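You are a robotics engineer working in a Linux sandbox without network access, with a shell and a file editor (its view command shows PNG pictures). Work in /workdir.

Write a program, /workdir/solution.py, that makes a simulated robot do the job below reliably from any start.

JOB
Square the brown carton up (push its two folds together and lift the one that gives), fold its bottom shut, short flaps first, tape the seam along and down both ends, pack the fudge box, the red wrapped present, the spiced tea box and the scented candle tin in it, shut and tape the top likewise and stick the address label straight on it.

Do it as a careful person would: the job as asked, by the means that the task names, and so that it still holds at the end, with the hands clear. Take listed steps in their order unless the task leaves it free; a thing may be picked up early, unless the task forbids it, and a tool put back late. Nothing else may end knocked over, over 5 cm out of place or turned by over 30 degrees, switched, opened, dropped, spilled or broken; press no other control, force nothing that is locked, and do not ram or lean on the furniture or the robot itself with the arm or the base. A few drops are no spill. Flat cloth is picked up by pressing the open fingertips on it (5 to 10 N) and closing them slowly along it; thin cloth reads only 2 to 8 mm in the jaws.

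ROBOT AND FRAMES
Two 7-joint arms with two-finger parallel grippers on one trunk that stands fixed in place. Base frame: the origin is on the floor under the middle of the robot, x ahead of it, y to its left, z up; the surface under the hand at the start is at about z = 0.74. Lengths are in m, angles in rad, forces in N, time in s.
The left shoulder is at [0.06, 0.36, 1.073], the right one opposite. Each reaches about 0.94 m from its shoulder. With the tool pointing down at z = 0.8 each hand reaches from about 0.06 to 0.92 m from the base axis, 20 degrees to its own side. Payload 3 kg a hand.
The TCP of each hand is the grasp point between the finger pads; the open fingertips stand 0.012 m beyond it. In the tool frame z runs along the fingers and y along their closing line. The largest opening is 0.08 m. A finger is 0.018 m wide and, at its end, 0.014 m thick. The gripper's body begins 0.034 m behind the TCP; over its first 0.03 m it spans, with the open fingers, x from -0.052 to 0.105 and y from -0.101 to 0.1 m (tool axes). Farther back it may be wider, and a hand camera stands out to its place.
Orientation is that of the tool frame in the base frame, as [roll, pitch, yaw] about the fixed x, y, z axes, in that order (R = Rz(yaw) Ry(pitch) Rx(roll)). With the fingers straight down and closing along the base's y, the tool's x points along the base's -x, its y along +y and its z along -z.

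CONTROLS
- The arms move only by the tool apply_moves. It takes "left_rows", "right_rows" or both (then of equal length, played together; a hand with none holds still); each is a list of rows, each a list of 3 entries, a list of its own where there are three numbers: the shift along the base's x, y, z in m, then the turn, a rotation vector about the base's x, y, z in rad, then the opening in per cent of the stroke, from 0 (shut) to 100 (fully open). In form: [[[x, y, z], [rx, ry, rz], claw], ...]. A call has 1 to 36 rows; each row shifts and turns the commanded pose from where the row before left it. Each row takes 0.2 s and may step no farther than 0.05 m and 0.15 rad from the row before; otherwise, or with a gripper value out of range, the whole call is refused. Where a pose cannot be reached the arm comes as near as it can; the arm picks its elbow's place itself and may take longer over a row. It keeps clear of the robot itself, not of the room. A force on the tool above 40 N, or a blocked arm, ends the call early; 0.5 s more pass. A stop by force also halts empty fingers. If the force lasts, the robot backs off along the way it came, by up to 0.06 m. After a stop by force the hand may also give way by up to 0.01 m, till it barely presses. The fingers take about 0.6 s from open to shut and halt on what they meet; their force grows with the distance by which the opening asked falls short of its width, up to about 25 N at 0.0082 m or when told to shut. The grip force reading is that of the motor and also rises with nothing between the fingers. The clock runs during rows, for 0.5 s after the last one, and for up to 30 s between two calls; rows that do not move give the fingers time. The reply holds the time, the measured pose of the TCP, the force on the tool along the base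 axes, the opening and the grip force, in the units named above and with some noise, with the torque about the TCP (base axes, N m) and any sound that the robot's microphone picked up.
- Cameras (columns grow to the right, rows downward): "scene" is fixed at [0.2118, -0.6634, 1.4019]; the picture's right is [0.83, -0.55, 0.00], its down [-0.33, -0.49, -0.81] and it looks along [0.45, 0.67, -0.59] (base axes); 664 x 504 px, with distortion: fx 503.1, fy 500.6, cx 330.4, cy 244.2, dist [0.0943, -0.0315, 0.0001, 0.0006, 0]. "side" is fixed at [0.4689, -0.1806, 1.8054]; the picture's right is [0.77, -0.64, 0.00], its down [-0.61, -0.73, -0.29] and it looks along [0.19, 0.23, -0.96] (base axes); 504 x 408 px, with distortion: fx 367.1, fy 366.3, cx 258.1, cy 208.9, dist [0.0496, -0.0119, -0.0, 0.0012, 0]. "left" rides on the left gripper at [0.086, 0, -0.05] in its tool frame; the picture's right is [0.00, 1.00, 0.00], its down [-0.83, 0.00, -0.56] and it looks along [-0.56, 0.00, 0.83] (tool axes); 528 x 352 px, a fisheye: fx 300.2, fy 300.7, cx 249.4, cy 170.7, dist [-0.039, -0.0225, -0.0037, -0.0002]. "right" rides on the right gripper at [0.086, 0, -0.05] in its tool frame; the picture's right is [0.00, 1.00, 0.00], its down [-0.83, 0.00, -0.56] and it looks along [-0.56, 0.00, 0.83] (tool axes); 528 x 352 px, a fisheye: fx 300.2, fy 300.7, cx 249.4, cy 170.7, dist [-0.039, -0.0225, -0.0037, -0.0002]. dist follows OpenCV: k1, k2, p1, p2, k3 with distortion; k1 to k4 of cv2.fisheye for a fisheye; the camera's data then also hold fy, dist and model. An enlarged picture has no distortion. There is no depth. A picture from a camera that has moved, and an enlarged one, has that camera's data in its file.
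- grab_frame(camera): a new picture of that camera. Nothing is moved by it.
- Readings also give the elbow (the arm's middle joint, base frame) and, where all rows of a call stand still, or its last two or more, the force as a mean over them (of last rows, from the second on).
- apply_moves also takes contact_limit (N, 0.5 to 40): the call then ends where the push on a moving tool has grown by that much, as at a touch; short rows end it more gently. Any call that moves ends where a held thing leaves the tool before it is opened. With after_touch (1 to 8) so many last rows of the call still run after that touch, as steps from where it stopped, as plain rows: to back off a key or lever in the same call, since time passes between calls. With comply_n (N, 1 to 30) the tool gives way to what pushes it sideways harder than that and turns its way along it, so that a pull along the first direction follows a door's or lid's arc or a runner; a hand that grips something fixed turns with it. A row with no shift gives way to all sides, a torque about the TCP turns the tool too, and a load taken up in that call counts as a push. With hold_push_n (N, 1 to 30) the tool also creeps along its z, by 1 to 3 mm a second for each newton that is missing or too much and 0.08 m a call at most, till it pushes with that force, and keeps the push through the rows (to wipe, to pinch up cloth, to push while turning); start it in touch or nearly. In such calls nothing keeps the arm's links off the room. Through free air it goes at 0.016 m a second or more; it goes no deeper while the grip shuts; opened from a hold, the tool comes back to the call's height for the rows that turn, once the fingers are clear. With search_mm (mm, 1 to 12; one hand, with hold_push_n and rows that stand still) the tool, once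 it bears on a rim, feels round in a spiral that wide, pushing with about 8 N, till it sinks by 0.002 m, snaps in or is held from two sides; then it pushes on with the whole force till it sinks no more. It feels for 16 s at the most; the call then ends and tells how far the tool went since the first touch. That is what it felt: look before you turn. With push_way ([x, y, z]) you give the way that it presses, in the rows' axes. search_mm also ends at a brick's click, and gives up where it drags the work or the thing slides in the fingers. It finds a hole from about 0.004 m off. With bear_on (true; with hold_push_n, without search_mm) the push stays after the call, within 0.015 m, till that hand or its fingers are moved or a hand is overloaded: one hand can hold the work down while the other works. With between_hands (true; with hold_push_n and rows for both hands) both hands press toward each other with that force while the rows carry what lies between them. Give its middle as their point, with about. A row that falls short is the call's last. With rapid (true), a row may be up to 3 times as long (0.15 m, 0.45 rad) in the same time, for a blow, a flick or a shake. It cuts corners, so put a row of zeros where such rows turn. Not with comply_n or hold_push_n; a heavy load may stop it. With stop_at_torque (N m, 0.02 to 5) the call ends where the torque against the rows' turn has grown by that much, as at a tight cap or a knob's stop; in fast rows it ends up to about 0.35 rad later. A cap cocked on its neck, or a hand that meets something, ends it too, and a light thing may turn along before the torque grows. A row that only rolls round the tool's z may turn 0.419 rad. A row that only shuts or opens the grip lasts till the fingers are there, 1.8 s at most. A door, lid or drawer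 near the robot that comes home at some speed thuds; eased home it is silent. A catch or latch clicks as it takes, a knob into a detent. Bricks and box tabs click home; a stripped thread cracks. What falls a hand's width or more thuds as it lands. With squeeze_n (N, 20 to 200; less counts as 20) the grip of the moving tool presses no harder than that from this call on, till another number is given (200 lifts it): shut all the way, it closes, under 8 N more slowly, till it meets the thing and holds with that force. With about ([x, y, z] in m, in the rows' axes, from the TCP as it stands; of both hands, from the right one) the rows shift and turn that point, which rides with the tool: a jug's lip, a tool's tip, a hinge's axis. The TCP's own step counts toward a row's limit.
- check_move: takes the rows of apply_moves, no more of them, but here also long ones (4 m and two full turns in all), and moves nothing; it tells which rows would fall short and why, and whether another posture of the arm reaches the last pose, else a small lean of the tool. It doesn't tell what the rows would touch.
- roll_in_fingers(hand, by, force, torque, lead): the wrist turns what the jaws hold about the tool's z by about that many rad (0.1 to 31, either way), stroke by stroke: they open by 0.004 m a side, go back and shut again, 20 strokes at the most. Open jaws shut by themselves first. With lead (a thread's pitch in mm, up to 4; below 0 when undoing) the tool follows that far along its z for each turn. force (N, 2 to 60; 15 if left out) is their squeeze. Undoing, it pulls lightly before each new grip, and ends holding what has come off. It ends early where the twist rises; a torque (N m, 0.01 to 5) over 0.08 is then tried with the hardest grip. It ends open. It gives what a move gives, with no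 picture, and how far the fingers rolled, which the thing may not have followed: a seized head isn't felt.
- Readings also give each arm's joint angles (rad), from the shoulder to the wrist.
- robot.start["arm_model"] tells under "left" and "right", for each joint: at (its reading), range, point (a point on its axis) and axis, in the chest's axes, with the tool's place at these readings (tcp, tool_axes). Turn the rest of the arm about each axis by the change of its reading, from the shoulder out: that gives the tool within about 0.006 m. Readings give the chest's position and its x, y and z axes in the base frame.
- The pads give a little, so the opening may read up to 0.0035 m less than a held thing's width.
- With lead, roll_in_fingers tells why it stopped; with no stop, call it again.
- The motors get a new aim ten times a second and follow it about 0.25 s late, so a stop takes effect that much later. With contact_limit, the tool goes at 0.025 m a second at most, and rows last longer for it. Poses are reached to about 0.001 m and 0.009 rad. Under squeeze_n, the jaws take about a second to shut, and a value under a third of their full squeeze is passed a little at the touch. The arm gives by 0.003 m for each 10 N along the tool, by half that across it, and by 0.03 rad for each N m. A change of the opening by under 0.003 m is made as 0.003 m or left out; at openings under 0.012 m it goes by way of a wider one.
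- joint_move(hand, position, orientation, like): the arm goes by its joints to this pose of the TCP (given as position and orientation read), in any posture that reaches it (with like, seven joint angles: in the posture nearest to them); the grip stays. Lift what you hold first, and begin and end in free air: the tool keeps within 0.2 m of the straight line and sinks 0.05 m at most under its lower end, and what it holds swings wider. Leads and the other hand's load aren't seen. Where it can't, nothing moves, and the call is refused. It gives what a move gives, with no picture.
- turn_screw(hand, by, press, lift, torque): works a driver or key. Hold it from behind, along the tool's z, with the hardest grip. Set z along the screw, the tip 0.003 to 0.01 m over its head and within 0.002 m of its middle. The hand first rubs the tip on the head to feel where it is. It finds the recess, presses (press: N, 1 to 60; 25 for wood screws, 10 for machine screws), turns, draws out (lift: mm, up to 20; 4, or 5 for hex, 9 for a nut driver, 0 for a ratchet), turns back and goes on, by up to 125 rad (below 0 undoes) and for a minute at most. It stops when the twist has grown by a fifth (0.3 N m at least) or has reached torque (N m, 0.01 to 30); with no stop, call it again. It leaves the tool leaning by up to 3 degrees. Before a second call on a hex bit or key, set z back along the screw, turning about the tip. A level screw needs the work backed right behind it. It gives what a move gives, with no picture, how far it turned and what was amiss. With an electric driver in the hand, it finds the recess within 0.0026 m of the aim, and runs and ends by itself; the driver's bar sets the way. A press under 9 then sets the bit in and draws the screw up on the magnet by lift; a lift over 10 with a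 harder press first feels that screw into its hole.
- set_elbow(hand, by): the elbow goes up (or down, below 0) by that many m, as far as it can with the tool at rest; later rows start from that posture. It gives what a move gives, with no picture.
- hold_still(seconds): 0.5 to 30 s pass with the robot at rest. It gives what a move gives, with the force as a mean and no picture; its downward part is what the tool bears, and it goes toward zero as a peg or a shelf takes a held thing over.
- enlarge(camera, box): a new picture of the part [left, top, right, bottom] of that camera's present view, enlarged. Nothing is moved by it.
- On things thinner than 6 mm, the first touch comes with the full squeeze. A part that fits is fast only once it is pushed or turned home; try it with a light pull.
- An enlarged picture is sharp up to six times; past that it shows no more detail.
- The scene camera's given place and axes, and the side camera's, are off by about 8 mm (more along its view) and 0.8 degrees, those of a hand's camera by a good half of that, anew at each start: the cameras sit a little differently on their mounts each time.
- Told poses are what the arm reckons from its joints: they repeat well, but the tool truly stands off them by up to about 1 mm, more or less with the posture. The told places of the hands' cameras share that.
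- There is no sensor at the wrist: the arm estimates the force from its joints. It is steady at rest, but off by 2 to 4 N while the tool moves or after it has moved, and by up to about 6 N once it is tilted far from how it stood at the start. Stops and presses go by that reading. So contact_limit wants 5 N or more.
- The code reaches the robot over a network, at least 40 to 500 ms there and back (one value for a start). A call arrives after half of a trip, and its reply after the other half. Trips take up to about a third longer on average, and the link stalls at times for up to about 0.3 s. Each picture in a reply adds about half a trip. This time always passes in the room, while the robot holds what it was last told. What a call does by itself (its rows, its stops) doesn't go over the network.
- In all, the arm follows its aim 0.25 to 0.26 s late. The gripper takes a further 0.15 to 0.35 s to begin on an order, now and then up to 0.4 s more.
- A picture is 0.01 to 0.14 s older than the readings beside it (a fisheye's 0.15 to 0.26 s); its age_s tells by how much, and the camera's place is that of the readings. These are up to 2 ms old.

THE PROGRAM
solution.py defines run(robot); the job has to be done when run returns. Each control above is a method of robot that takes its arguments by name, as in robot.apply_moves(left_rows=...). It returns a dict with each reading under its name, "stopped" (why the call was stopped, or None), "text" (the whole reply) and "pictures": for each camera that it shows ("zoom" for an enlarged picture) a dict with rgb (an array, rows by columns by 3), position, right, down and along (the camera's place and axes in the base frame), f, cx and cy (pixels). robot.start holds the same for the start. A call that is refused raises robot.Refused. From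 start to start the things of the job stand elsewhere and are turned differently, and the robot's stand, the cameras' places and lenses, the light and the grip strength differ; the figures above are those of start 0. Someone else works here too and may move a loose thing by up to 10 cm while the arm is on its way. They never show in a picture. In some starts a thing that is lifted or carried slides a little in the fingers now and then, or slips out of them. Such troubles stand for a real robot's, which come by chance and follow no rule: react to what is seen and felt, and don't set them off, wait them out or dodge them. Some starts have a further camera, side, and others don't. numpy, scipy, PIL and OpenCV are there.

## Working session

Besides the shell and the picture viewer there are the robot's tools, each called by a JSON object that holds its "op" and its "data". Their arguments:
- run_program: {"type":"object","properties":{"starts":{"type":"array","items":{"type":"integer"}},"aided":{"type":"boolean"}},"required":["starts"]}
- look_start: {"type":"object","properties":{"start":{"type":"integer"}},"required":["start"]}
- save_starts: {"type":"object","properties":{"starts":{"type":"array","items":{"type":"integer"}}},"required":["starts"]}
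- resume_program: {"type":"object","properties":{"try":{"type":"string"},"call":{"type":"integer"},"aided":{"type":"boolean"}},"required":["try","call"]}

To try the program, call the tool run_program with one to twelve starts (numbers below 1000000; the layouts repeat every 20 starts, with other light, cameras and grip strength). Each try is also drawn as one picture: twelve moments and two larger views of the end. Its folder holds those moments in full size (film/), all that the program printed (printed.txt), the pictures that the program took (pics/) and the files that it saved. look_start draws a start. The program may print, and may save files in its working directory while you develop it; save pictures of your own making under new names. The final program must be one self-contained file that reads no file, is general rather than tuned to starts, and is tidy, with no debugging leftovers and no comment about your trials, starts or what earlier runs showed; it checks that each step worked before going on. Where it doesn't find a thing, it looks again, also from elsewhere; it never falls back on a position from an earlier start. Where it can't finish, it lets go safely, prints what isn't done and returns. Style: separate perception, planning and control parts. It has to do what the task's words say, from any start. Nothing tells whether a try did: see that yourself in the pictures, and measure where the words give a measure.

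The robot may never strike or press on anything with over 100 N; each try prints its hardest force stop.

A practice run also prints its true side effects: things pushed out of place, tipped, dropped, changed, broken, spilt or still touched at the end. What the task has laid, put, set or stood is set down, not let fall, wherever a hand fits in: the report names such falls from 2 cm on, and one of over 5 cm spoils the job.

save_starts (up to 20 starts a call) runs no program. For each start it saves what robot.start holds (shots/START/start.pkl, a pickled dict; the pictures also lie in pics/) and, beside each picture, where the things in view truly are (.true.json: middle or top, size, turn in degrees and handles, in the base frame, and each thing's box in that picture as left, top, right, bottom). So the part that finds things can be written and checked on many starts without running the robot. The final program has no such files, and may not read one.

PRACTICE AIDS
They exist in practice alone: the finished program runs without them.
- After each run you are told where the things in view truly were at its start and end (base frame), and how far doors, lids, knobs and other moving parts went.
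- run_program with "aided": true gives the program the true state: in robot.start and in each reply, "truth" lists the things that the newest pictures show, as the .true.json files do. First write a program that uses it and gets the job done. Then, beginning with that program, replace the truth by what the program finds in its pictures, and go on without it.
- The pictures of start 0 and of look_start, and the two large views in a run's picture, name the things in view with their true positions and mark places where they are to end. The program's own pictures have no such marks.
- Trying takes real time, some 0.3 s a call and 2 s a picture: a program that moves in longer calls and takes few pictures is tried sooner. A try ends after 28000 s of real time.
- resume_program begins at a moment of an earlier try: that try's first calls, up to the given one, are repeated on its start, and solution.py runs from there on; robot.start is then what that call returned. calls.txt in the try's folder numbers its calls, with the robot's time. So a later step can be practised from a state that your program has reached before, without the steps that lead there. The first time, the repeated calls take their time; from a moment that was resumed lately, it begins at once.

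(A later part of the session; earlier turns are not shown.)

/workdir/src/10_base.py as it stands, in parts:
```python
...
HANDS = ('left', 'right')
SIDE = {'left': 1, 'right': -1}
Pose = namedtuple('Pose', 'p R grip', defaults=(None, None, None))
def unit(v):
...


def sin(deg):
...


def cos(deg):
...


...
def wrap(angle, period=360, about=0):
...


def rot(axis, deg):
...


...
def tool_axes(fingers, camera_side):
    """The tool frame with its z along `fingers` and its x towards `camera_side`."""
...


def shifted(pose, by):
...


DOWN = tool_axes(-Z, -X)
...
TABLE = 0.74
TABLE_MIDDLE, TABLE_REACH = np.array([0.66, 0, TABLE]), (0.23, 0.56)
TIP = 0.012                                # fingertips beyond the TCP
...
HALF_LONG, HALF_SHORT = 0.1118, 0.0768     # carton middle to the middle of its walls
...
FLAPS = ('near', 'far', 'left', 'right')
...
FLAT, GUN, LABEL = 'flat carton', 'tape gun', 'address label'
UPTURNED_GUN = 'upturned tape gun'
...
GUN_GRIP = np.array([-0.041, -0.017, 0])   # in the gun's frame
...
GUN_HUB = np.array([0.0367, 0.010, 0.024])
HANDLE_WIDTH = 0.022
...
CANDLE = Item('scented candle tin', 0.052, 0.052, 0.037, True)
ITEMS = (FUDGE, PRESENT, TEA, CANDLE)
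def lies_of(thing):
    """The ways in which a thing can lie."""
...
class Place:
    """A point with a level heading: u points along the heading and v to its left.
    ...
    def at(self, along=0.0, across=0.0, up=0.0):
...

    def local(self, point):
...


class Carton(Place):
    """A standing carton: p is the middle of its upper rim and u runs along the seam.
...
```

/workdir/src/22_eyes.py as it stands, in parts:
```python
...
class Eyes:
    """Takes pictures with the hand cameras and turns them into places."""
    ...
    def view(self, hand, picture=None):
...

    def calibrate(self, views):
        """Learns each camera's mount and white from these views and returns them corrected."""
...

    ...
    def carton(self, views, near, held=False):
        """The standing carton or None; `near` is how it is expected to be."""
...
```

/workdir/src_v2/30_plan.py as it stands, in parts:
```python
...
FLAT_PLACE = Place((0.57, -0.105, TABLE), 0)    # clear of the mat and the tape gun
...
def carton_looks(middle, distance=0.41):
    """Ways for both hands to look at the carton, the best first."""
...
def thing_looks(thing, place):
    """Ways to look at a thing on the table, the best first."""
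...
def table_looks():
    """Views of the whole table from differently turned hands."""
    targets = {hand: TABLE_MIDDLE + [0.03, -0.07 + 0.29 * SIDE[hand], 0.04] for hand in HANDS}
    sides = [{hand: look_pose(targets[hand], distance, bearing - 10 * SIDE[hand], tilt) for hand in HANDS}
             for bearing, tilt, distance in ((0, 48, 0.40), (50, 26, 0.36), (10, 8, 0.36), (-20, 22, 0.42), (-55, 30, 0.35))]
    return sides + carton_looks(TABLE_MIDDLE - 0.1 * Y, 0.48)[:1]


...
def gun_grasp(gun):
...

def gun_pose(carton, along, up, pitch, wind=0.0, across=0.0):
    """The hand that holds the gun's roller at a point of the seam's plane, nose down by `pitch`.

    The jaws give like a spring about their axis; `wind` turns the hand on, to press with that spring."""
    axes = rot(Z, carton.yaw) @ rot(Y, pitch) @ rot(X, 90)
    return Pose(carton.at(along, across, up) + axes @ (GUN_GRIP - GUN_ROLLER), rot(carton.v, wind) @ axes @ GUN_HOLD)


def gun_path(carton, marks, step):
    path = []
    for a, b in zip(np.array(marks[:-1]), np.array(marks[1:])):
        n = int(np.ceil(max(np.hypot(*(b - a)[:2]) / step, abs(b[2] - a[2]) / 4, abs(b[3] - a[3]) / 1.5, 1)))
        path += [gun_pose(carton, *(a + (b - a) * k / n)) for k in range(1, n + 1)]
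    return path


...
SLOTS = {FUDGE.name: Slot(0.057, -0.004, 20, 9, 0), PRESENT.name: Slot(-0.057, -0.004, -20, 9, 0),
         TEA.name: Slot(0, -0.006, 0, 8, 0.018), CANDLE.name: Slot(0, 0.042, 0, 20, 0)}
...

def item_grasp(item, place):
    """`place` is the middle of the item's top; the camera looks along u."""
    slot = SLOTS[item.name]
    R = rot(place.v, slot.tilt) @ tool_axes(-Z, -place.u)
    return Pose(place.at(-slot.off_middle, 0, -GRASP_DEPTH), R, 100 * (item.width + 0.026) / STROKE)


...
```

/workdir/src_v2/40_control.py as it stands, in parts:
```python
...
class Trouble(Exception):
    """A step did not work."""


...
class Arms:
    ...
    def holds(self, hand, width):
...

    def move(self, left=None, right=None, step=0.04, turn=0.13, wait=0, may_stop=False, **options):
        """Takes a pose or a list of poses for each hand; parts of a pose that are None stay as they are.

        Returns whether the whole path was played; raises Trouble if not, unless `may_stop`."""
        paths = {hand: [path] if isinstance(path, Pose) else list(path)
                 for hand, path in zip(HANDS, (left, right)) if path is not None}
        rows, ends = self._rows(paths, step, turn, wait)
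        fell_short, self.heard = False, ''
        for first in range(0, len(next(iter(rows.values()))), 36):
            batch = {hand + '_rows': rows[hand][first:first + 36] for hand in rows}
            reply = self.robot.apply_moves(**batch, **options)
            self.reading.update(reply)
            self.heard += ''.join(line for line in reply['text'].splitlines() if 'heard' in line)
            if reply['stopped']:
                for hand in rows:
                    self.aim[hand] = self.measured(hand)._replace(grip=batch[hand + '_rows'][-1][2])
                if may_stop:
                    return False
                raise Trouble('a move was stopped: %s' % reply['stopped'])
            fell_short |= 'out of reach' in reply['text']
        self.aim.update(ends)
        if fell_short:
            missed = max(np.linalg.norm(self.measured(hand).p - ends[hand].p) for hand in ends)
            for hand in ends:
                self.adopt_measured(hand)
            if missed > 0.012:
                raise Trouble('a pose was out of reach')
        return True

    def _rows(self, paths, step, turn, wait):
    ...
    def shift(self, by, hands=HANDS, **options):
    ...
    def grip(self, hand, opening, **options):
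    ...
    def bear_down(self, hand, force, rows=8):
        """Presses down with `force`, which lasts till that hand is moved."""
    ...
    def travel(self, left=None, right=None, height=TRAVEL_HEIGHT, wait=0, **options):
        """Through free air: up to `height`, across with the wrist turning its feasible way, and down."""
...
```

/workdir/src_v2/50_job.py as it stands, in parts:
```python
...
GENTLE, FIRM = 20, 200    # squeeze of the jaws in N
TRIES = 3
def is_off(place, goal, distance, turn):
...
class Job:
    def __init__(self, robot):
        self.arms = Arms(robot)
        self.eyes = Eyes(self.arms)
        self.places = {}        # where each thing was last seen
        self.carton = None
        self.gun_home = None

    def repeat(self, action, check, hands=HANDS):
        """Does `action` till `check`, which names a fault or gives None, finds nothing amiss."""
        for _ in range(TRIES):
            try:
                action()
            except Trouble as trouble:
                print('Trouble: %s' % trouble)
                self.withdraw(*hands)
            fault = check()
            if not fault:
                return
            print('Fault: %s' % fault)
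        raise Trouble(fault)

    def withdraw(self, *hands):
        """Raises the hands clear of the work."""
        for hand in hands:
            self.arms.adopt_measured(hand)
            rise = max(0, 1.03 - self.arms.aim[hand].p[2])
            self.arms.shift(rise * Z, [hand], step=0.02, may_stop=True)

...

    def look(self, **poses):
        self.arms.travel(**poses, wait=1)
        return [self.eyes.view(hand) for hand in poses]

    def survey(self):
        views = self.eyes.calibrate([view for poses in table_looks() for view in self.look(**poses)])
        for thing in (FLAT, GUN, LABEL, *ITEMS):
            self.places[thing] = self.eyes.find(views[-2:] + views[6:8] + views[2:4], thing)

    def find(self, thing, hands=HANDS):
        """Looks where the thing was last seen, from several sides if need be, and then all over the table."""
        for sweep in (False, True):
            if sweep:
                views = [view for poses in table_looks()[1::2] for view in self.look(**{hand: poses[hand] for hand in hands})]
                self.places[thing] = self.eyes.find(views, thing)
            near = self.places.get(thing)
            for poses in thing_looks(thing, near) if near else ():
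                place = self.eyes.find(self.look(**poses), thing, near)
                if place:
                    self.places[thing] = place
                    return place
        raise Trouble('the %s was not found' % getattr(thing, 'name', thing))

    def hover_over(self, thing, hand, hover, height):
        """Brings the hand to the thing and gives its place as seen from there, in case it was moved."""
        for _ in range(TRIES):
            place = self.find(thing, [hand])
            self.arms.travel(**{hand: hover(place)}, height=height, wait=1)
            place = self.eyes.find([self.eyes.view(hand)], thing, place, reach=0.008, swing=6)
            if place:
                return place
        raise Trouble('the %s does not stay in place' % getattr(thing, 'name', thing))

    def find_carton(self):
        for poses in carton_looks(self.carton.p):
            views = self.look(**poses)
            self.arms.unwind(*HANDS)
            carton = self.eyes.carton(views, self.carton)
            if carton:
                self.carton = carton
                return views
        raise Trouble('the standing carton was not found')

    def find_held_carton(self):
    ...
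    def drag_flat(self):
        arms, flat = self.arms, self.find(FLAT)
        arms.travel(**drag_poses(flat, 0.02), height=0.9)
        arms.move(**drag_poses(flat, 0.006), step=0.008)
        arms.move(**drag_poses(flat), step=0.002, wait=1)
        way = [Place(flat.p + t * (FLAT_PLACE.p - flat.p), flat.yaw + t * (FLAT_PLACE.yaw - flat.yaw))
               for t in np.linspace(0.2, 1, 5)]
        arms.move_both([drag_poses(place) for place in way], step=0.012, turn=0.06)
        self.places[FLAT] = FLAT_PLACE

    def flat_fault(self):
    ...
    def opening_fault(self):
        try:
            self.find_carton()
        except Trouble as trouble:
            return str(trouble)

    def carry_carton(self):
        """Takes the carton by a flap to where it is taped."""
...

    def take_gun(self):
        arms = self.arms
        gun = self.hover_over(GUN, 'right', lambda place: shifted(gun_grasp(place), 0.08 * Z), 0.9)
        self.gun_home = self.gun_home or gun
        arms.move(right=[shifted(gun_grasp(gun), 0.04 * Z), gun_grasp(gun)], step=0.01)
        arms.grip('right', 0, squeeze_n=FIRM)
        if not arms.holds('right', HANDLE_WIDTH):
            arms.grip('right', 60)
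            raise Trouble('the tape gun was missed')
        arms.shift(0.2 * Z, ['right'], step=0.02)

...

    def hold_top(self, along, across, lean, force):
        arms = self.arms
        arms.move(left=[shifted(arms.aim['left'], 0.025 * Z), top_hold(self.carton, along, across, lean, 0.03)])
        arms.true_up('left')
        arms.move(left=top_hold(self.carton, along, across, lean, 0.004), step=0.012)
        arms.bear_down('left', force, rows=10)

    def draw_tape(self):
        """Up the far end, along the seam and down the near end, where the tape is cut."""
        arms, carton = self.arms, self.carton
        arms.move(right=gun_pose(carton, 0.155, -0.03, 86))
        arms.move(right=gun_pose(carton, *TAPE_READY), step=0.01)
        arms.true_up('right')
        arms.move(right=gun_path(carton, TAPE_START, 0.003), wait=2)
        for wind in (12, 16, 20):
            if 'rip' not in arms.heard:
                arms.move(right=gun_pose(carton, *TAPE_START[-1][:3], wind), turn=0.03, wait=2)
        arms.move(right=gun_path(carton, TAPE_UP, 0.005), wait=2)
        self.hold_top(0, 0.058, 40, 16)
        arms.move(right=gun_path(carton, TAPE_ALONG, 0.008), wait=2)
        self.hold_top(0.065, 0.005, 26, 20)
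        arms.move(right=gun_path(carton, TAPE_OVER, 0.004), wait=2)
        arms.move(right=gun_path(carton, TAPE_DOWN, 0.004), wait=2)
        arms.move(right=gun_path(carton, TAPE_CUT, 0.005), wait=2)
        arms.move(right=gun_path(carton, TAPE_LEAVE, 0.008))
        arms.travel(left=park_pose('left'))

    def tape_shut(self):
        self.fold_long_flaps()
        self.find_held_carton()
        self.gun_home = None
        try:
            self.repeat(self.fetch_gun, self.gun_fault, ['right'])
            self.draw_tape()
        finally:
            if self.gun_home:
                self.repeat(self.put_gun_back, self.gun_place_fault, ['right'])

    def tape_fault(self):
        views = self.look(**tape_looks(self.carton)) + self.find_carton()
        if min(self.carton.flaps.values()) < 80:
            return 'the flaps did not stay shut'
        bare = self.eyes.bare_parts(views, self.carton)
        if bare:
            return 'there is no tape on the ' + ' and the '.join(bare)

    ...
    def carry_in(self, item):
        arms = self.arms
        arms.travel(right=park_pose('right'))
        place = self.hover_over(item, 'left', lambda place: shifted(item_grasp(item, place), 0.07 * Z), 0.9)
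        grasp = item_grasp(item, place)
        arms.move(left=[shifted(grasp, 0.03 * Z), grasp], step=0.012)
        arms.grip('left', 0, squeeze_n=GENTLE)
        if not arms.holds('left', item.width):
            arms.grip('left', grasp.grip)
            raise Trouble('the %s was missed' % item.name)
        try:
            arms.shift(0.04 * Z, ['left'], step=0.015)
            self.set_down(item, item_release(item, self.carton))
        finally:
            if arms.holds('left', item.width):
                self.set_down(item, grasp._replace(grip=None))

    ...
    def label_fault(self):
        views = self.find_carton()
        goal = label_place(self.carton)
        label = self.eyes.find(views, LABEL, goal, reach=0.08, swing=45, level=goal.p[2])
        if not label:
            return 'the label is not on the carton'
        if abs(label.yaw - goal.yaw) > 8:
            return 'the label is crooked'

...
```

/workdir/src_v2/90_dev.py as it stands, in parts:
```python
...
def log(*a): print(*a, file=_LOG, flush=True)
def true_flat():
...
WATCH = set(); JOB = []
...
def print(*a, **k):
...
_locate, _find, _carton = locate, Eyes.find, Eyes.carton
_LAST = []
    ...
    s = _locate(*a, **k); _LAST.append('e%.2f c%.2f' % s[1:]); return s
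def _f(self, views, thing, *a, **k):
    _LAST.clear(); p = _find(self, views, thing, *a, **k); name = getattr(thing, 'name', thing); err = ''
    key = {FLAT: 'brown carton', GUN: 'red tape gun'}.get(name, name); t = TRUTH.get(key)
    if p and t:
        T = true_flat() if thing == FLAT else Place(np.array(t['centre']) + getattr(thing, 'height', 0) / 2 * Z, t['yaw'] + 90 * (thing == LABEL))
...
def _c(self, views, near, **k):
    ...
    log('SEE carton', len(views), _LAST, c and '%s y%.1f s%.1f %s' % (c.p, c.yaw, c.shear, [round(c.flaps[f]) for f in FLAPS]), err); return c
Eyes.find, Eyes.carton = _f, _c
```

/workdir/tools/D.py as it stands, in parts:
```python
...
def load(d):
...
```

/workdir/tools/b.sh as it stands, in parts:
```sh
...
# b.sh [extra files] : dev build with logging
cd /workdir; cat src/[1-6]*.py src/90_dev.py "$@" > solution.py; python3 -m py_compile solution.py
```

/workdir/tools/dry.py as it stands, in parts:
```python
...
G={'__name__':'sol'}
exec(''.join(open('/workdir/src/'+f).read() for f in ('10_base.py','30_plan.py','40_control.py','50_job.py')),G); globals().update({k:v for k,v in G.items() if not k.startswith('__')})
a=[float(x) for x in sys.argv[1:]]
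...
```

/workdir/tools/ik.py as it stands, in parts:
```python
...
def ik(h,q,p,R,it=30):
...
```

```bash
cd /workdir && cat > /tmp/a.py <<'E'
exec(open('/workdir/tools/ik.py').read())
import numpy as np
def ta(f,c):
    z=np.array(f,float)/np.linalg.norm(f); x=np.array(c,float)-np.dot(c,z)*z; x/=np.linalg.norm(x); return np.column_stack([x,np.cross(z,x),z])
print(AM['right']['range'])
for lean in (0,15,30,45,55):
    o=''
    for x in (0.8,0.85,0.88,0.91,0.94,0.97,1.0):
        R=ta([np.sin(np.radians(lean)),0,-np.cos(np.radians(lean))],[-1,0,0]); q=np.array(AM['right']['at'])
        for xx in np.linspace(0.6,x,8): q,e=ik('right',q,np.array([xx,-0.29,0.805]),R,25)
        o+=' %.2f:%3.0f'%(x,e*1000)
    print(lean,o)
E
python3 /tmp/a.py
```

```text
[[-2.86234, 2.86234], [-1.72788, 1.72788], [-2.86234, 2.86234], [0.10472, 3.03687], [-2.86234, 2.86234], [-0.57596, 3.12414], [-3.64774, 2.07694]]
0  0.80:  0 0.85:  0 0.88: 17 0.91: 44 0.94: 71 0.97: 96 1.00:123
15  0.80:  0 0.85:  0 0.88:  0 0.91:  1 0.94: 28 0.97: 57 1.00: 85
30  0.80:  0 0.85:  0 0.88:  0 0.91:  0 0.94:  0 0.97: 27 1.00: 55
45  0.80:  0 0.85:  0 0.88:  0 0.91:  0 0.94:  0 0.97:  9 1.00: 37
55  0.80:  0 0.85:  0 0.88:  0 0.91:  0 0.94:  0 0.97:  9 1.00: 36
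```

```bash
cd /workdir && cat > tools/ed.py <<'E'
def sub(f,a,b):
    f='/workdir/src/'+f; s=open(f).read(); assert s.count(a)==1,(f,s.count(a),a); open(f,'w').write(s.replace(a,b))
def between(f,a,b,new):
    f='/workdir/src/'+f; s=open(f).read(); assert s.count(a)==1,(f,s.count(a),a); i=s.index(a); j=s.index(b,i) if b else len(s); open(f,'w').write(s[:i]+new+s[j:])
E
python3 - <<'E'
exec(open('/workdir/tools/ed.py').read())
sub('10_base.py',"TABLE_MIDDLE, TABLE_REACH = np.array([0.66, 0, TABLE]), (0.23, 0.56)","TABLE_MIDDLE, TABLE_REACH = np.array([0.71, 0, TABLE]), (0.28, 0.6)")
f='30_plan.py'
sub(f,"TABLE_MIDDLE + [0.03, -0.07 + 0.29 * SIDE[hand], 0.04]","TABLE_MIDDLE + [-0.02, -0.07 + 0.29 * SIDE[hand], 0.04]")
sub(f,"carton_looks(TABLE_MIDDLE - 0.1 * Y, 0.48)","carton_looks(TABLE_MIDDLE - [0.05, 0.1, 0], 0.48)")
sub(f,'''def gun_pose(carton, along''','''def gun_is_free(gun, carton):
    """Whether the gun lies so that the hand can take it for taping."""
    return (gun.lie == GUN and abs(wrap(gun.yaw)) < 50 and gun.p[0] < 0.76
            and carton.local(gun.at(*GUN_GRIP))[1] < -HALF_SHORT - 0.14)


def gun_drag(gun, home):
    """Fingertips that press on the gun's hub and slide it home; they turn it late, when it has room."""
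    upturned = gun.lie == UPTURNED_GUN
    start, goal = (place.at(GUN_HUB[0], 0 if upturned else GUN_HUB[1], 0.03) for place in (gun, home))
    inward = unit((home.at(-0.04, -0.09) - start) * [1, 1, 0])
    turn = np.clip(wrap(home.yaw - gun.yaw), -110, 110)
    path = []
    for t in np.linspace(0, 1, 9):
        point = start + t * (goal - start) * [1, 1, 0]
        lean = np.interp(point[0], [0.76, 0.92], [0, 38])
        R = rot(Z, turn * t * t) @ tool_axes(-cos(lean) * Z - sin(lean) * inward, inward)
        path.append(Pose(point - R @ [0.009 * min(1, lean / 10), 0, TIP], R, 32 if upturned else 70))
    return path


def gun_flip(gun, home):
    """Held by the handle's end, the gun swings in the jaws: it is raised till it hangs, turned and laid down again."""
    end, length = np.array([-0.139, 0.0175, 0]), 0.295
    R = rot(Z, gun.yaw) @ DOWN
    raising = [Pose(gun.at(*end) + length * ((1 - cos(a)) * gun.u + sin(a) * Z) - 0.008 * Z, R) for a in range(0, 76, 15)]
    above = raising[-1].p * [1, 1, 0] + (TABLE + length + 0.06) * Z
    turning = [Pose(above, rot(Z, a) @ R) for a in (0, 90, 180)]
    goal = Place(home.at(*end * [1, -1, 1]) * [1, 1, 0] + TABLE * Z, 0)
    laying = [Pose(goal.at(along, 0, up), rot(goal.v, -45) @ tool_axes(-Z, goal.u)) for along, up in
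              ((0.28, 0.32), (0.27, 0.295), (0.21, 0.28), (0.135, 0.245), (0.06, 0.18), (0.017, 0.10), (0, 0.032))]
    return raising, turning + laying[:1], laying[1:]


def gun_pose(carton, along''')
f='40_control.py'
sub(f,'''    """A step did not work."""
''','''    """An attempt did not work."""


class Failure(Exception):
    """A step did not work in any of its attempts."""
''')
sub(f,"def move(self, left=None, right=None, step=0.04, turn=0.13, wait=0, may_stop=False, **options):","def move(self, left=None, right=None, step=0.04, turn=0.13, wait=0, may_stop=False, slack=0.012, **options):")
sub(f,"        Returns whether the whole path was played; raises Trouble if not, unless `may_stop`.\"\"\"","        Raises Trouble if the path is stopped (unless `may_stop`) or its end is missed by over `slack`.\"\"\"")
sub(f,"                    return False\n","                    return\n")
sub(f,'''            if missed > 0.012:
                raise Trouble('a pose was out of reach')
        return True
''','''            if missed > slack:
                raise Trouble('a pose was out of reach')
''')
f='50_job.py'
between(f,"    def repeat(self","    def withdraw",'''    def repeat(self, action, check, hands=HANDS, tries=TRIES):
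        """Does `action` till `check`, which names a fault or gives None, finds nothing amiss."""
        for _ in range(tries):
            try:
                action()
            except Trouble as trouble:
                print('Trouble: %s' % trouble)
                self.withdraw(*hands)
            try:
                fault = check()
            except Trouble as trouble:
                fault = str(trouble)
            if not fault:
                return
            print('Fault: %s' % fault)
        raise Failure(fault)

''')
between(f,"    def look(self","    def find_carton",'''    def look(self, **poses):
        self.arms.travel(**poses, wait=1, slack=0.2)
        return [self.eyes.view(hand) for hand in poses]

    def survey(self):
        views = self.eyes.calibrate([view for poses in table_looks() for view in self.look(**poses)])
        for thing in (FLAT, GUN, LABEL, *ITEMS):
            self.places[thing] = self.eyes.find(views[-2:] + views[6:8] + views[2:4], [thing])
        self.gun_home = self.places[GUN] or self.find(GUN)

    def find(self, thing, hands=HANDS):
        """Looks where the thing was last seen, from several sides if need be, and then all over the table."""
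        near, place = self.places.get(thing), None
        for poses in thing_looks(thing, near) if near else ():
            place = place or self.eyes.find(self.look(**poses), [near.lie], near)
        self.places[thing] = place or self.search(thing, hands)
        return self.places[thing]

    def search(self, thing, hands):
        """Finds a thing that may be anywhere and lie on any of its sides."""
        for looks in (table_looks()[1::2], table_looks()[::2]):
            views = [view for poses in looks for view in self.look(**{hand: poses[hand] for hand in hands})]
            near = self.eyes.find(views, lies_of(thing), least=0.5)
            if near:
                views = [view for poses in thing_looks(thing, near) for view in self.look(**poses)]
                place = self.eyes.find(views, lies_of(thing), near, reach=0.04, least=0.62)
                if place:
                    return place
        raise Trouble('the %s was not found' % getattr(thing, 'name', thing))

    def hover_over(self, thing, hand, hover, height, find=None):
        """Brings the hand to the thing and gives its place as seen from there, in case it was moved."""
        for _ in range(TRIES):
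            place = find() if find else self.find(thing, [hand])
            self.arms.travel(**{hand: hover(place)}, height=height, wait=1)
            place = self.eyes.find([self.eyes.view(hand)], [place.lie], place, reach=0.008, swing=6, least=0.55)
            if place:
                self.places[thing] = None
                return place
        raise Trouble('the %s does not stay in place' % getattr(thing, 'name', thing))

''')
sub(f,"        self.places[FLAT] = FLAT_PLACE\n","        self.places[FLAT] = Place(FLAT_PLACE.p, FLAT_PLACE.yaw, FLAT)\n")
sub(f,'''        try:
            self.find_carton()
        except Trouble as trouble:
            return str(trouble)
''','''        self.find_carton()
''')
between(f,"    def take_gun(self)","    def hold_top",'''    def drag_gun(self, gun):
        arms, path = self.arms, gun_drag(gun, self.gun_home)
        arms.travel(right=shifted(path[0], 0.03 * Z), height=self.carton.p[2] + 0.1)
        arms.move(right=path[0], step=0.008)
        arms.bear_down('right', 14)
        sunk = arms.aim['right'].p - path[0].p
        arms.move(right=[shifted(pose, sunk) for pose in path[1:]], step=0.012, turn=0.08, hold_push_n=14, push_way=[0, 0, -1])
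        self.withdraw('right')

    def flip_gun(self, gun):
        arms = self.arms
        raising, turning, laying = gun_flip(gun, self.gun_home)
        arms.travel(right=shifted(raising[0], 0.04 * Z)._replace(grip=60), height=0.9)
        arms.move(right=raising[0], step=0.01)
        arms.grip('right', 0, squeeze_n=FIRM)
        try:
            arms.move(right=raising[1:], step=0.015)
            arms.move(right=turning, step=0.02)
            arms.move(right=laying, step=0.01)
        finally:
            arms.grip('right', 60)

    def right_gun(self):
        """One step towards the gun lying in its place with the roll up."""
        gun, home = self.places[GUN] or self.find(GUN, ['right']), self.gun_home
        self.places[GUN] = None
        if gun.lie == GUN or is_off(gun, home, 0.035, 18):
            self.drag_gun(gun)
            self.places[GUN] = Place(home.p, home.yaw, gun.lie)
        else:
            self.flip_gun(gun)
            self.places[GUN] = home

    def gun_lie_fault(self):
        if not gun_is_free(self.find(GUN, ['right']), self.carton):
            return 'the tape gun does not lie ready'

    def ready_gun(self):
        if self.gun_lie_fault():
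            self.repeat(self.right_gun, self.gun_lie_fault, ['right'], tries=7)
            self.find_held_carton()
            self.find(GUN, ['right'])
        return self.places[GUN]

    def fetch_gun(self):
        arms = self.arms
        if not arms.holds('right', HANDLE_WIDTH):
            gun = self.hover_over(GUN, 'right', lambda place: shifted(gun_grasp(place), 0.08 * Z), 0.9, self.ready_gun)
            arms.move(right=[shifted(gun_grasp(gun), 0.04 * Z), gun_grasp(gun)], step=0.01)
            arms.grip('right', 0, squeeze_n=FIRM)
            if not arms.holds('right', HANDLE_WIDTH):
                arms.grip('right', 60)
                raise Trouble('the tape gun was missed')
            arms.shift(0.11 * Z, ['right'], step=0.02)
        arms.travel(right=gun_upright(self.carton), height=0)

    def gun_fault(self):
        if not self.arms.holds('right', HANDLE_WIDTH):
            return 'the tape gun is not in the hand'

    def put_gun_back(self):
        arms = self.arms
        if not arms.holds('right', HANDLE_WIDTH):
            return self.right_gun()
        grasp = gun_grasp(self.gun_home)._replace(grip=None)
        arms.travel(right=shifted(grasp, 0.025 * Z), height=self.carton.p[2] + 0.22)
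        arms.move(right=shifted(grasp, 0.001 * Z), step=0.005)
        arms.grip('right', 60)
        self.places[GUN] = self.gun_home

    def gun_place_fault(self):
        gun = None if self.arms.holds('right', HANDLE_WIDTH) else self.find(GUN, ['right'])
        if not gun or gun.lie != GUN or is_off(gun, self.gun_home, 0.035, 18):
            return 'the tape gun is not back in its place'

''')
sub(f,"        arms.move(right=gun_pose(carton, 0.155, -0.03, 86))\n","        arms.move(right=gun_pose(carton, 0.158, -0.03, 86), step=0.025)\n")
between(f,"        self.gun_home = None\n        try:","    def tape_fault",'''        try:
            self.repeat(self.fetch_gun, self.gun_fault, ['right'])
            self.draw_tape()
        finally:
            if not self.places[GUN]:
                self.repeat(self.put_gun_back, self.gun_place_fault, ['right'], tries=7)

''')
sub(f,"self.eyes.find(views, LABEL, goal,","self.eyes.find(views, [LABEL], goal,")
between(f,"        place = self.hover_over(item","        arms.move(left=[shifted(grasp, 0.03",'''        place = self.hover_over(item, 'left', lambda place: shifted(item_grasp(place), 0.07 * Z), 0.9)
        item, grasp = place.lie, item_grasp(place)
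''')
sub('30_plan.py','''def item_grasp(item, place):
    """`place` is the middle of the item's top; the camera looks along u."""
    slot = SLOTS[item.name]
''','''def item_grasp(place):
    """`place` is the middle of the item's top; the camera looks along u."""
    item = place.lie
    slot = SLOTS[item.name]
''')
sub('30_plan.py','''def gun_path(carton''','''def gun_upright(carton):
    """The gun is turned nose down low over the free table beside the carton."""
    return gun_pose(carton, 0.16, TABLE + 0.07 - carton.p[2], 86, across=-0.26)


def gun_path(carton''')
f='90_dev.py'
between(f,"def _f(self","def _c(",'''def _f(views, lies, *a, **k):
    thing = lies[0]; _LAST.clear(); p = _find(views, lies, *a, **k); thing = p.lie if p else thing; name = getattr(thing, 'name', thing); err = ''
    key = {FLAT: 'brown carton', GUN: 'red tape gun', UPTURNED_GUN: 'red tape gun'}.get(name, name); t = TRUTH.get(key)
    if p and t:
        T = true_flat() if thing == FLAT else Place(np.array(t['centre']) + getattr(thing, 'height', 0) / 2 * Z, t['yaw'] + 90 * (thing == LABEL))
        err = 'err %s %.1f%s' % (np.round((p.p - T.p) * 1000, 1), wrap(p.yaw - T.yaw, 180) * (thing != CANDLE), '' if key in FRESH else ' stale')
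    log('SEE', name, getattr(thing, 'height', ''), len(views), _LAST, p and '%s %.1f' % (p.p, p.yaw), err); return p
''')
sub(f,"Eyes.find, Eyes.carton = _f, _c","Eyes.find, Eyes.carton = staticmethod(_f), _c")
E
cat > tools/res.py <<'E'
# res.py run call : prints dev code that restores the Job's state of that run at that call
import sys,re; sys.path.insert(0,'/workdir/tools'); from D import *
d,n=sys.argv[1],int(sys.argv[2]); D=load(d); r=[x for x in D if x['n']==n][0]
print('CALL0=%d'%n); print('def restore(job):')
for k in('mounts','whites'): print('    job.eyes.%s={h:np.array(v) for h,v in %r.items()}'%(k,{h:v.tolist() for h,v in r[k].items()}))
num=r'(-?[0-9.]+)'; seen={}; first={}
for l in open('/workdir/runs/%s/log.txt'%d):
    if l[0].isdigit() and int(l.split()[0])>n: break
    m=re.match(r'SEE carton .*\] \[ *%s +%s +%s *\] y%s s%s (\[.*?\])'%((num,)*5),l)
    if m: seen['c']=m.groups()
    m=re.match(r'SEE ([a-z ]+?) [0-9. ]+\[.*\] \[ *%s +%s +%s *\] %s'%((num,)*4),l)
    if m and m.group(1)!='carton': seen[m.group(1)]=m.groups()[1:]; first.setdefault(m.group(1),m.groups()[1:])
if 'c' in seen: print('    job.carton=Carton((%s,%s,%s),%s,%s,zip(FLAPS,%s))'%seen.pop('c'))
print('    T={getattr(t,"name",t):t for t in (FLAT,GUN,LABEL,*ITEMS)}')
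for k,v in seen.items():
    if k!='upturned tape gun': print('    job.places[T[%r]]=Place((%s,%s,%s),%s,T[%r])'%(k,*v,k))
print('    job.gun_home=Place((%s,%s,%s),%s,GUN)'%first['tape gun'])
E
cat > dev/t2.py <<'E'
def main(job,steps):
    restore(job); WATCH.add('red tape gun'); a=job.arms; job.places[GUN]=None
    mv=a.move
    def split(left=None,right=None,**k):
        who=sys._getframe(1).f_code.co_name
        if who=='flip_gun' and isinstance(right,list):
            for p in right: mv(right=p,**k)
        else: mv(left,right,**k)
    a.move=split
    job.repeat(job.fetch_gun, job.gun_fault, ['right']); job.draw_tape()
    job.repeat(job.put_gun_back, job.gun_place_fault, ['right']); log('FAULT',job.tape_fault())
E
python3 tools/res.py 070_start38 247 > dev/r.py; cut -c1-150 dev/r.py; tools/b.sh dev/r.py dev/t2.py
```

```text
CALL0=247
def restore(job):
    job.eyes.mounts={h:np.array(v) for h,v in {'left': [-0.0015983824549806688, -0.010444225412537167, 0.012214350698068244, -0.0028529885912203907, -
    job.eyes.whites={h:np.array(v) for h,v in {'left': [5.18434476852417, 5.145219326019287, 5.071143627166748], 'right': [5.204270362854004, 5.109543
    job.carton=Carton((0.5834,-0.0893,0.8425),-10.8,1.9,zip(FLAPS,[90, 90, 91, 88]))
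    T={getattr(t,"name",t):t for t in (FLAT,GUN,LABEL,*ITEMS)}
    job.places[T['flat carton']]=Place((0.5767,-0.1064,0.74),0.6,T['flat carton'])
    job.places[T['tape gun']]=Place((0.626,-0.4169,0.769),9.2,T['tape gun'])
    job.places[T['address label']]=Place((0.7775,0.1778,0.815),25.6,T['address label'])
    job.places[T['fudge box']]=Place((0.6395,0.1983,0.7724),3.7,T['fudge box'])
    job.places[T['red wrapped present']]=Place((0.5336,0.2819,0.7765),5.5,T['red wrapped present'])
    job.places[T['spiced tea box']]=Place((0.6335,0.2902,0.7802),9.0,T['spiced tea box'])
    job.places[T['scented candle tin']]=Place((0.5431,0.1884,0.7786),0.0,T['scented candle tin'])
    job.gun_home=Place((0.6242,-0.4194,0.769),9.8,GUN)
```

{"op": "resume_program", "data": {"try": "070_start38", "call": 247, "aided": true}}

```text
start 38: the program ran to its end; ended at 862 s after 131 calls; force stops 0; side effects: none; picture: runs/071_start38/film.png
truly, at the start (base frame, m): brown carton middle [0.616, -0.059, 0.742], turned -63.0 degrees; fudge box middle [0.64, 0.199, 0.761], turned 4.0 degrees; brown carton inside top [0.576, -0.079, 0.818], turned -63.0 degrees; red wrapped present middle [0.533, 0.283, 0.763], turned 6.0 degrees; spiced tea box middle [0.633, 0.291, 0.765], turned 9.0 degrees; scented candle tin middle [0.543, 0.189, 0.764], turned -84.0 degrees; address label middle [0.778, 0.179, 0.815], turned -64.0 degrees; plywood mat middle [0.588, 0.24, 0.743], turned -84.0 degrees; brown carton back bottom flap middle [0.605, -0.233, 0.751], turned to 0.0 degrees (shut 90.0, open 0.0); brown carton front bottom flap middle [0.537, -0.099, 0.742], turned to 0.0 degrees (shut 90.0, open 0.0); brown carton back wall middle [0.684, -0.192, 0.751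], turned to 178.0 degrees (shut 90.0, open 0.0); brown carton left bottom flap middle [0.524, -0.066, 0.748], turned to 0.0 degrees (shut 90.0, open 0.0); brown carton left wall middle [0.6, -0.028, 0.748], turned to 2.0 degrees (shut 90.0, open 0.0); sponge middle [0.28, 0.588, 0.876]; brown carton back top flap middle [0.763, -0.152, 0.751], turned to 0.0 degrees (shut 90.0, open 0.0); brown carton front top flap middle [0.695, -0.018, 0.742], turned to 0.0 degrees (shut 90.0, open 0.0)
truly, at the end (base frame, m): brown carton middle [0.597, -0.011, 0.792], turned -10.0 degrees; fudge box middle [0.648, -0.106, 0.762], turned -100.0 degrees; brown carton inside top [0.583, -0.086, 0.748], turned -10.0 degrees; red wrapped present middle [0.515, -0.081, 0.764], turned -100.0 degrees; spiced tea box middle [0.582, -0.111, 0.763], turned -101.0 degrees; scented candle tin middle [0.594, -0.046, 0.762], turned 175.0 degrees; address label middle [0.778, 0.179, 0.815], turned -64.0 degrees; brown carton back top flap middle [0.582, -0.125, 0.843], turned to 90.3 degrees (shut 90.0, open 0.0); brown carton front top flap middle [0.59, -0.048, 0.843], turned to 90.3 degrees (shut 90.0, open 0.0); brown carton left top flap middle [0.514, -0.072, 0.839], turned to 90.0 degrees (shut 90.0, open 0.0); brown carton right top flap middle [0.658, -0.101, 0.839], turned to 90.0 degrees (shut 90.0, open 0.0); brown carton back wall middle [0.575, -0.163, 0.792], turned to 92.1 degrees (shut 90.0, open 0.0); brown carton left wall middle [0.476, -0.067, 0.792], turned to 87.9 degrees (shut 90.0, open 0.0); brown carton right wall middle [0.696, -0.107, 0.792], turned to 87.9 degrees (shut 90.0, open 0.0); brown carton left bottom flap middle [0.514, -0.072, 0.745], turned to 89.7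 degrees (shut 90.0, open 0.0); brown carton back bottom flap middle [0.582, -0.125, 0.742], turned to 90.0 degrees (shut 90.0, open 0.0)
truly, parts that move: brown carton back bottom flap turns from 90 (shut) to 0 (open) degrees: 0 at the start, -61.9 to 90.3 on the way, 90 at the end; brown carton front bottom flap turns from 90 (shut) to 0 (open) degrees: 0 at the start, -78.1 to 90.3 on the way, 90 at the end; brown carton back wall turns from 90 (shut) to 0 (open) degrees: 178 at the start, 45 to 178 on the way, 92.1 at the end; brown carton left bottom flap turns from 90 (shut) to 0 (open) degrees: 0 at the start, 0 to 122.1 on the way, 89.7 at the end; brown carton left wall turns from 90 (shut) to 0 (open) degrees: 2 at the start, 2 to 135 on the way, 87.9 at the end; brown carton back top flap turns from 90 (shut) to 0 (open) degrees: 0 at the start, -62.7 to 90.3 on the way, 90.3 at the end; brown carton front top flap turns from 90 (shut) to 0 (open) degrees: 0 at the start, -78.2 to 90.3 on the way, 90.3 at the end; brown carton left top flap turns from 90 (shut) to 0 (open) degrees: 0 at the start, -63.1 to 124.6 on the way, 90 at the end
Fault: the tape gun does not lie ready
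Trouble: a move was stopped: stopped in row 3 (right hand): the held thing left the tool; the commanded pose i
Fault: the tape gun does not lie ready
Fault: the tape gun does not lie ready
Trouble: a pose was out of reach
```

```bash
cd /workdir && cat > tools/v.sh <<'E'
#!/bin/bash
# v.sh rundir from to: compact log incl. SEE/PRINT lines
cd /workdir; sed -e 's/| C\[[^]]*\] y\([-0-9.]*\) t90/| y\1/' -e 's/ [bflr][Wbt]=-\?[0-9]*//g' -e 's/, /,/g; s/\[0\./[./g; s/,0\./,./g; s/,-0\./,-./g; s/\.0 / /g' runs/$1/log.txt | awk -v a=${2:-0} -v b=${3:-9999} '{if($1+0>0)n=$1+0} n>=a && n<=b' | grep -v " look:" | cut -c1-${W:-170}
E
chmod +x tools/v.sh; tools/v.sh 071_start38 | sed 's/ L\[[^]]*\] o[0-9.]*//'
```

```text
SEE upturned tape gun  3 ['e0.49 c1.00','e0.91 c1.00'] [ 0.7585 -0.2544  0.767 ] 9.8 err [-3.5  2.6  0. ] 0.8 stale
SEE upturned tape gun  3 ['e0.44 c0.43','e0.86 c1.00'] [ 0.7551 -0.2482  0.767 ] 9.4 err [-6.9  8.8  0. ] 0.4 stale
260 t589 drag_gun:1317 R[-1,0,1] o25.7 q-0.05 g0 | y-10 gun[.756,-.248,.767] y8 t176
261 t591 drag_gun:1318 R[-2,-1,3] o25.9 q-0.33 g0 | y-10 gun[.756,-.246,.768] y8 t177
262 t593 drag_gun:1319 R[-5,-2,13] o25.7 q-0.14 g1 | y-10 gun[.756,-.245,.769] y8 t179
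263 t599 drag_gun:1321 R[3,5,15] o25.7 q0.07 g0 | y-10 gun[.622,-.419,.769] y8 t180
264 t602 withdraw:1124 R[-2,1,-2] o25.7 q-0.24 g0 | y-10.0
SEE upturned tape gun  1 ['e0.83 c1.00'] [ 0.616  -0.4175  0.767 ] 9.6 err [-6.   1.5 -2. ] 1.6 stale
PRINT Fault: the tape gun does not lie ready
268 t609 flip_gun:1327 R[-2,0,0] o47.7 q-0.03 g0 | y-10.0
269 t610 flip_gun:1328 R[-1,0,0] o47.7 q-0.08 g0 | y-10.0
270 t612 flip_gun:1329 R[-1,-1,-1] o22.1 q-0.06 g34 | y-10.0
271 t614 flip_gun:1331 R[0,1,-4] o22 q0.37 g35 | y-10.0
272 t615 flip_gun:1331 R[-1,1,-4] o22 q0.36 g35 | y-10.0
273 t617 flip_gun:1331 R[-3,0,-3] o22 q0.17 g35 | y-10.0
274 t619 flip_gun:1331 R[-1,0,-4] o22 q0.26 g35 | y-10.0
275 t621 flip_gun:1331 R[-2,-1,-6] o22 q0.25 g35 | y-10.0
276 t622 flip_gun:1332 R[-1,1,-5] o22 q0.31 g35 | y-10.0
277 t625 flip_gun:1332 R[-1,0,-5] o22 q-0.07 g35 | y-10.0
278 t628 flip_gun:1332 R[-1,0,-4] o22 q-0.48 g35 | y-10.0
279 t630 flip_gun:1332 R[-3,2,-4] o22 q-0.02 g35 | y-10.0
280 t631 flip_gun:1333 R[-3,0,-1] o0 q-0.21 g27 | y-10 !! stopped in row 3 (right hand): the held thing left the tool; the commanded pose is now the meas
281 t633 flip_gun:1335 R[-3,0,0] o47.5 q-0.11 g0 | y-10.0
PRINT Trouble: a move was stopped: stopped in row 3 (right hand): the held thing left the tool; the commanded pose is now the measured one
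282 t634 withdraw:1124 R[-3,0,0] o47.5 q-0.10 g0 | y-10.0
SEE upturned tape gun  3 ['e0.44 c1.00','e0.85 c1.00'] [ 0.6588 -0.3873  0.767 ] 42.2 err [36.8 31.7 -2. ] 34.2 stale
SEE upturned tape gun  3 ['e0.42 c0.37','e0.85 c1.00'] [ 0.6585 -0.3871  0.767 ] 42.2 err [36.5 31.9 -2. ] 34.2 stale
PRINT Fault: the tape gun does not lie ready
295 t668 drag_gun:1317 R[-2,0,0] o25.7 q0.00 g0 | y-10 gun[.662,-.387,.767] y41 t176
296 t670 drag_gun:1318 R[0,1,4] o25.9 q-0.30 g1 | y-10 gun[.662,-.387,.768] y41 t178
297 t672 drag_gun:1319 R[-1,1,13] o25.9 q-0.17 g1 | y-10 gun[.663,-.387,.769] y41 t179
298 t675 drag_gun:1321 R[3,4,15] o25.9 q-0.06 g1 | y-10 gun[.628,-.419,.769] y9 t179
299 t678 withdraw:1124 R[-1,1,-1] o25.7 q-0.11 g0 | y-10.0
SEE upturned tape gun  1 ['e0.87 c1.00'] [ 0.6221 -0.4167  0.767 ] 10.2 err [-5.9  2.3 -2. ] 1.2 stale
PRINT Fault: the tape gun does not lie ready
303 t684 flip_gun:1327 R[-1,0,1] o47.5 q-0.11 g0 | y-10.0
304 t686 flip_gun:1328 R[-1,0,-1] o47.5 q-0.11 g0 | y-10.0
305 t687 flip_gun:1329 R[-1,0,1] o22.1 q-0.16 g35 | y-10.0
306 t689 flip_gun:1331 R[-1,1,-2] o22 q0.38 g35 | y-10.0
307 t691 flip_gun:1331 R[-2,-1,-4] o22 q0.26 g35 | y-10.0
308 t693 flip_gun:1331 R[-2,-1,-3] o22 q0.41 g35 | y-10.0
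309 t694 flip_gun:1331 R[-2,0,-5] o22 q0.18 g36 | y-10.0
310 t696 flip_gun:1331 R[-2,0,-3] o22 q0.19 g35 | y-10.0
311 t697 flip_gun:1332 R[-1,0,-4] o22 q0.39 g35 | y-10.0
312 t700 flip_gun:1332 R[-1,1,-3] o22 q0.02 g35 | y-10.0
313 t704 flip_gun:1332 R[-1,0,-6] o22 q-0.45 g35 | y-10.0
314 t706 flip_gun:1332 R[-4,0,-5] o22 q-0.07 g34 | y-10.0
315 t707 flip_gun:1333 R[-2,1,-4] o22 q-0.05 g35 | y-10.0
316 t709 flip_gun:1333 R[-2,0,4] o22 q-0.47 g36 | y-10.0
317 t711 flip_gun:1333 R[-1,-1,0] o22 q-0.45 g35 | y-10.0
318 t714 flip_gun:1333 R[-2,1,0] o22 q-0.58 g35 | y-10.0
319 t715 flip_gun:1333 R[-4,0,-1] o22 q-0.55 g35 | y-10 right hand out of reach,approached as far as the arm can: row 2 (row 2: joint 6,7 at its end (1 i
320 t718 flip_gun:1335 R[-2,-2,-1] o48.1 q-0.20 g0 | y-10.0
PRINT Trouble: a pose was out of reach
321 t720 withdraw:1124 R[-3,-2,-2] o48.1 q-0.27 g0 | y-10.0
SEE tape gun  3 ['e0.98 c1.00','e0.55 c0.69'] [ 0.636  -0.4574  0.769 ] -2.2 err [  8.  -38.4   0. ] -11.2 stale
SEE tape gun  3 ['e0.99 c1.00','e0.47 c0.85'] [ 0.6364 -0.4572  0.769 ] -2.1 err [  8.4 -38.2   0. ] -11.1 stale
SEE carton 1 ['e0.92 c0.97'] [ 0.5842 -0.0892  0.8425] y-10.6 s2 [90,90,91,88] err [-0.8 -2.2  0. ] -0.6 -0.1
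SEE tape gun  1 ['e0.99 c1.00'] [ 0.636  -0.4572  0.769 ] -2.2 err [  8.  -38.2   0. ] -11.2 stale
339 t766 hover_over:1162 R[-2,0,0] o43.9 q-0.20 g0 | y-10 gun[.638,-.456,.769] y-2 t0
SEE tape gun  1 ['e0.73 c1.00'] [ 0.6368 -0.4567  0.769 ] -2.4 err [-1.2 -0.7  0. ] -0.4
341 t768 fetch_gun:1363 R[-1,0,0] o43.9 q0.08 g0 | y-10 gun[.638,-.456,.769] y-2 t0
342 t770 fetch_gun:1364 R[-2,1,1] o22 q0.18 g35 | y-10 gun[.638,-.455,.769] y-2 t0
343 t772 fetch_gun:1368 R[-2,0,-6] o22 q0.03 g35 | y-10 gun[.638,-.455,.878] y-2 t0
344 t776 fetch_gun:1369 R[-1,-1,-7] o22 q0.00 g35 | y-10 gun[.733,-.38,.953] y-7 t90
345 t779 draw_tape:1400 R[-2,0,-7] o22 q-0.08 g35 | y-10 gun[.779,-.124,.955] y-14 t90
346 t780 draw_tape:1401 R[-1,1,-4] o22 q0.14 g35 | y-10 gun[.762,-.121,.945] y-13 t90
347 t783 draw_tape:1403 R[5,0,-4] o23.9 q-1.28 g35 | y-10 gun[.746,-.119,.945] y-10 t90 heard: rip
348 t788 draw_tape:1407 R[0,1,6] o22.3 q-0.71 g35 | y-10 gun[.64,-.098,1.004] y-10 t90 heard: rip,rip,rip
349 t792 hold_top:1392 R[-2,-1,8] o22.3 q-0.63 g35 | y-10 gun[.64,-.098,1.004] y-10 t90
350 t793 hold_top:1393 R[-2,-1,8] o22.3 q-0.62 g35 | y-10 gun[.64,-.098,1.004] y-10 t90
351 t794 hold_top:1394 R[-2,0,7] o22.3 q-0.65 g35 | y-10 gun[.64,-.098,1.004] y-10 t90
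352 t797 hold_top:1395 R[-1,-1,7] o22.3 q-0.70 g35 | y-10 gun[.64,-.098,1.004] y-10 t90
353 t802 draw_tape:1409 R[0,0,5] o22.3 q-0.64 g35 | y-10 gun[.472,-.068,1.004] y-10 t90 heard: rip,rip,rip
354 t803 hold_top:1392 R[-1,1,7] o22.3 q-0.66 g35 | y-10 gun[.472,-.067,1.004] y-10 t90
355 t804 hold_top:1393 R[-1,0,7] o22.3 q-0.70 g35 | y-10 gun[.472,-.067,1.004] y-10 t90
356 t805 hold_top:1394 R[-1,1,8] o22.3 q-0.71 g35 | y-10 gun[.472,-.068,1.004] y-10 t90
357 t808 hold_top:1395 R[-1,1,6] o22.3 q-0.75 g35 | y-10 gun[.472,-.067,1.003] y-10 t90
358 t814 draw_tape:1411 R[-11,3,-4] o22.1 q0.92 g34 | y-10 gun[.35,-.045,.929] y-10 t90 heard: rip,rip
359 t818 draw_tape:1412 R[-10,1,-4] o22.3 q1.04 g35 | y-10 gun[.352,-.046,.872] y-10 t90 heard: rip,rip,snap,rip
360 t821 draw_tape:1413 R[-11,3,-2] o22.1 q0.68 g35 | y-10 gun[.412,-.057,.92] y-10 t90
361 t825 draw_tape:1414 R[-1,1,-5] o22.1 q0.12 g35 | y-10 gun[.377,-.05,.936] y-10 t90 heard: snap
362 t829 draw_tape:1415 R[-1,1,-5] o22.1 q0.01 g34 | y-10 gun[.377,-.05,.936] y-10 t90
363 t830 draw_tape:1415 R[-1,1,-5] o22.1 q0.01 g35 | y-10 gun[.377,-.05,.936] y-10 t90
364 t836 put_gun_back:1380 R[-2,0,-5] o22.1 q0.14 g34 | y-10 gun[.628,-.417,.795] y9 t0
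365 t837 put_gun_back:1380 R[-3,0,-5] o22.1 q0.07 g35 | y-10 gun[.63,-.417,.795] y10 t0
366 t838 put_gun_back:1381 R[-2,-1,-4] o22.1 q0.23 g35 | y-10 gun[.63,-.418,.771] y10 t0
367 t840 put_gun_back:1382 R[-1,-1,-1] o48.1 q-0.11 g0 | y-10 gun[.629,-.418,.769] y10 t0
SEE tape gun  1 ['e0.99 c1.00'] [ 0.6278 -0.4191  0.769 ] 9.5 err [-1.2 -1.1  0. ] -0.5
377 t857 joint_move left [-0.81,.258,1.538,1.845,-.237,1.222,-.346] [.274,.026,.339,1.847,.037,1.204,-.536]
378 t862 joint_move right [-1.806,.389,2.236,2.121,-.264,1.213,-.593] [.504,-.229,-.182,2.128,.026,1.182,-.824]
SEE carton 2 ['e0.72 c0.97','e0.97 c0.91'] [ 0.5843 -0.0874  0.8425] y-10.3 s2.6 [90,90,90,90] err [-1.7 -0.4  0. ] -0.3 0.5
FAULT None
```

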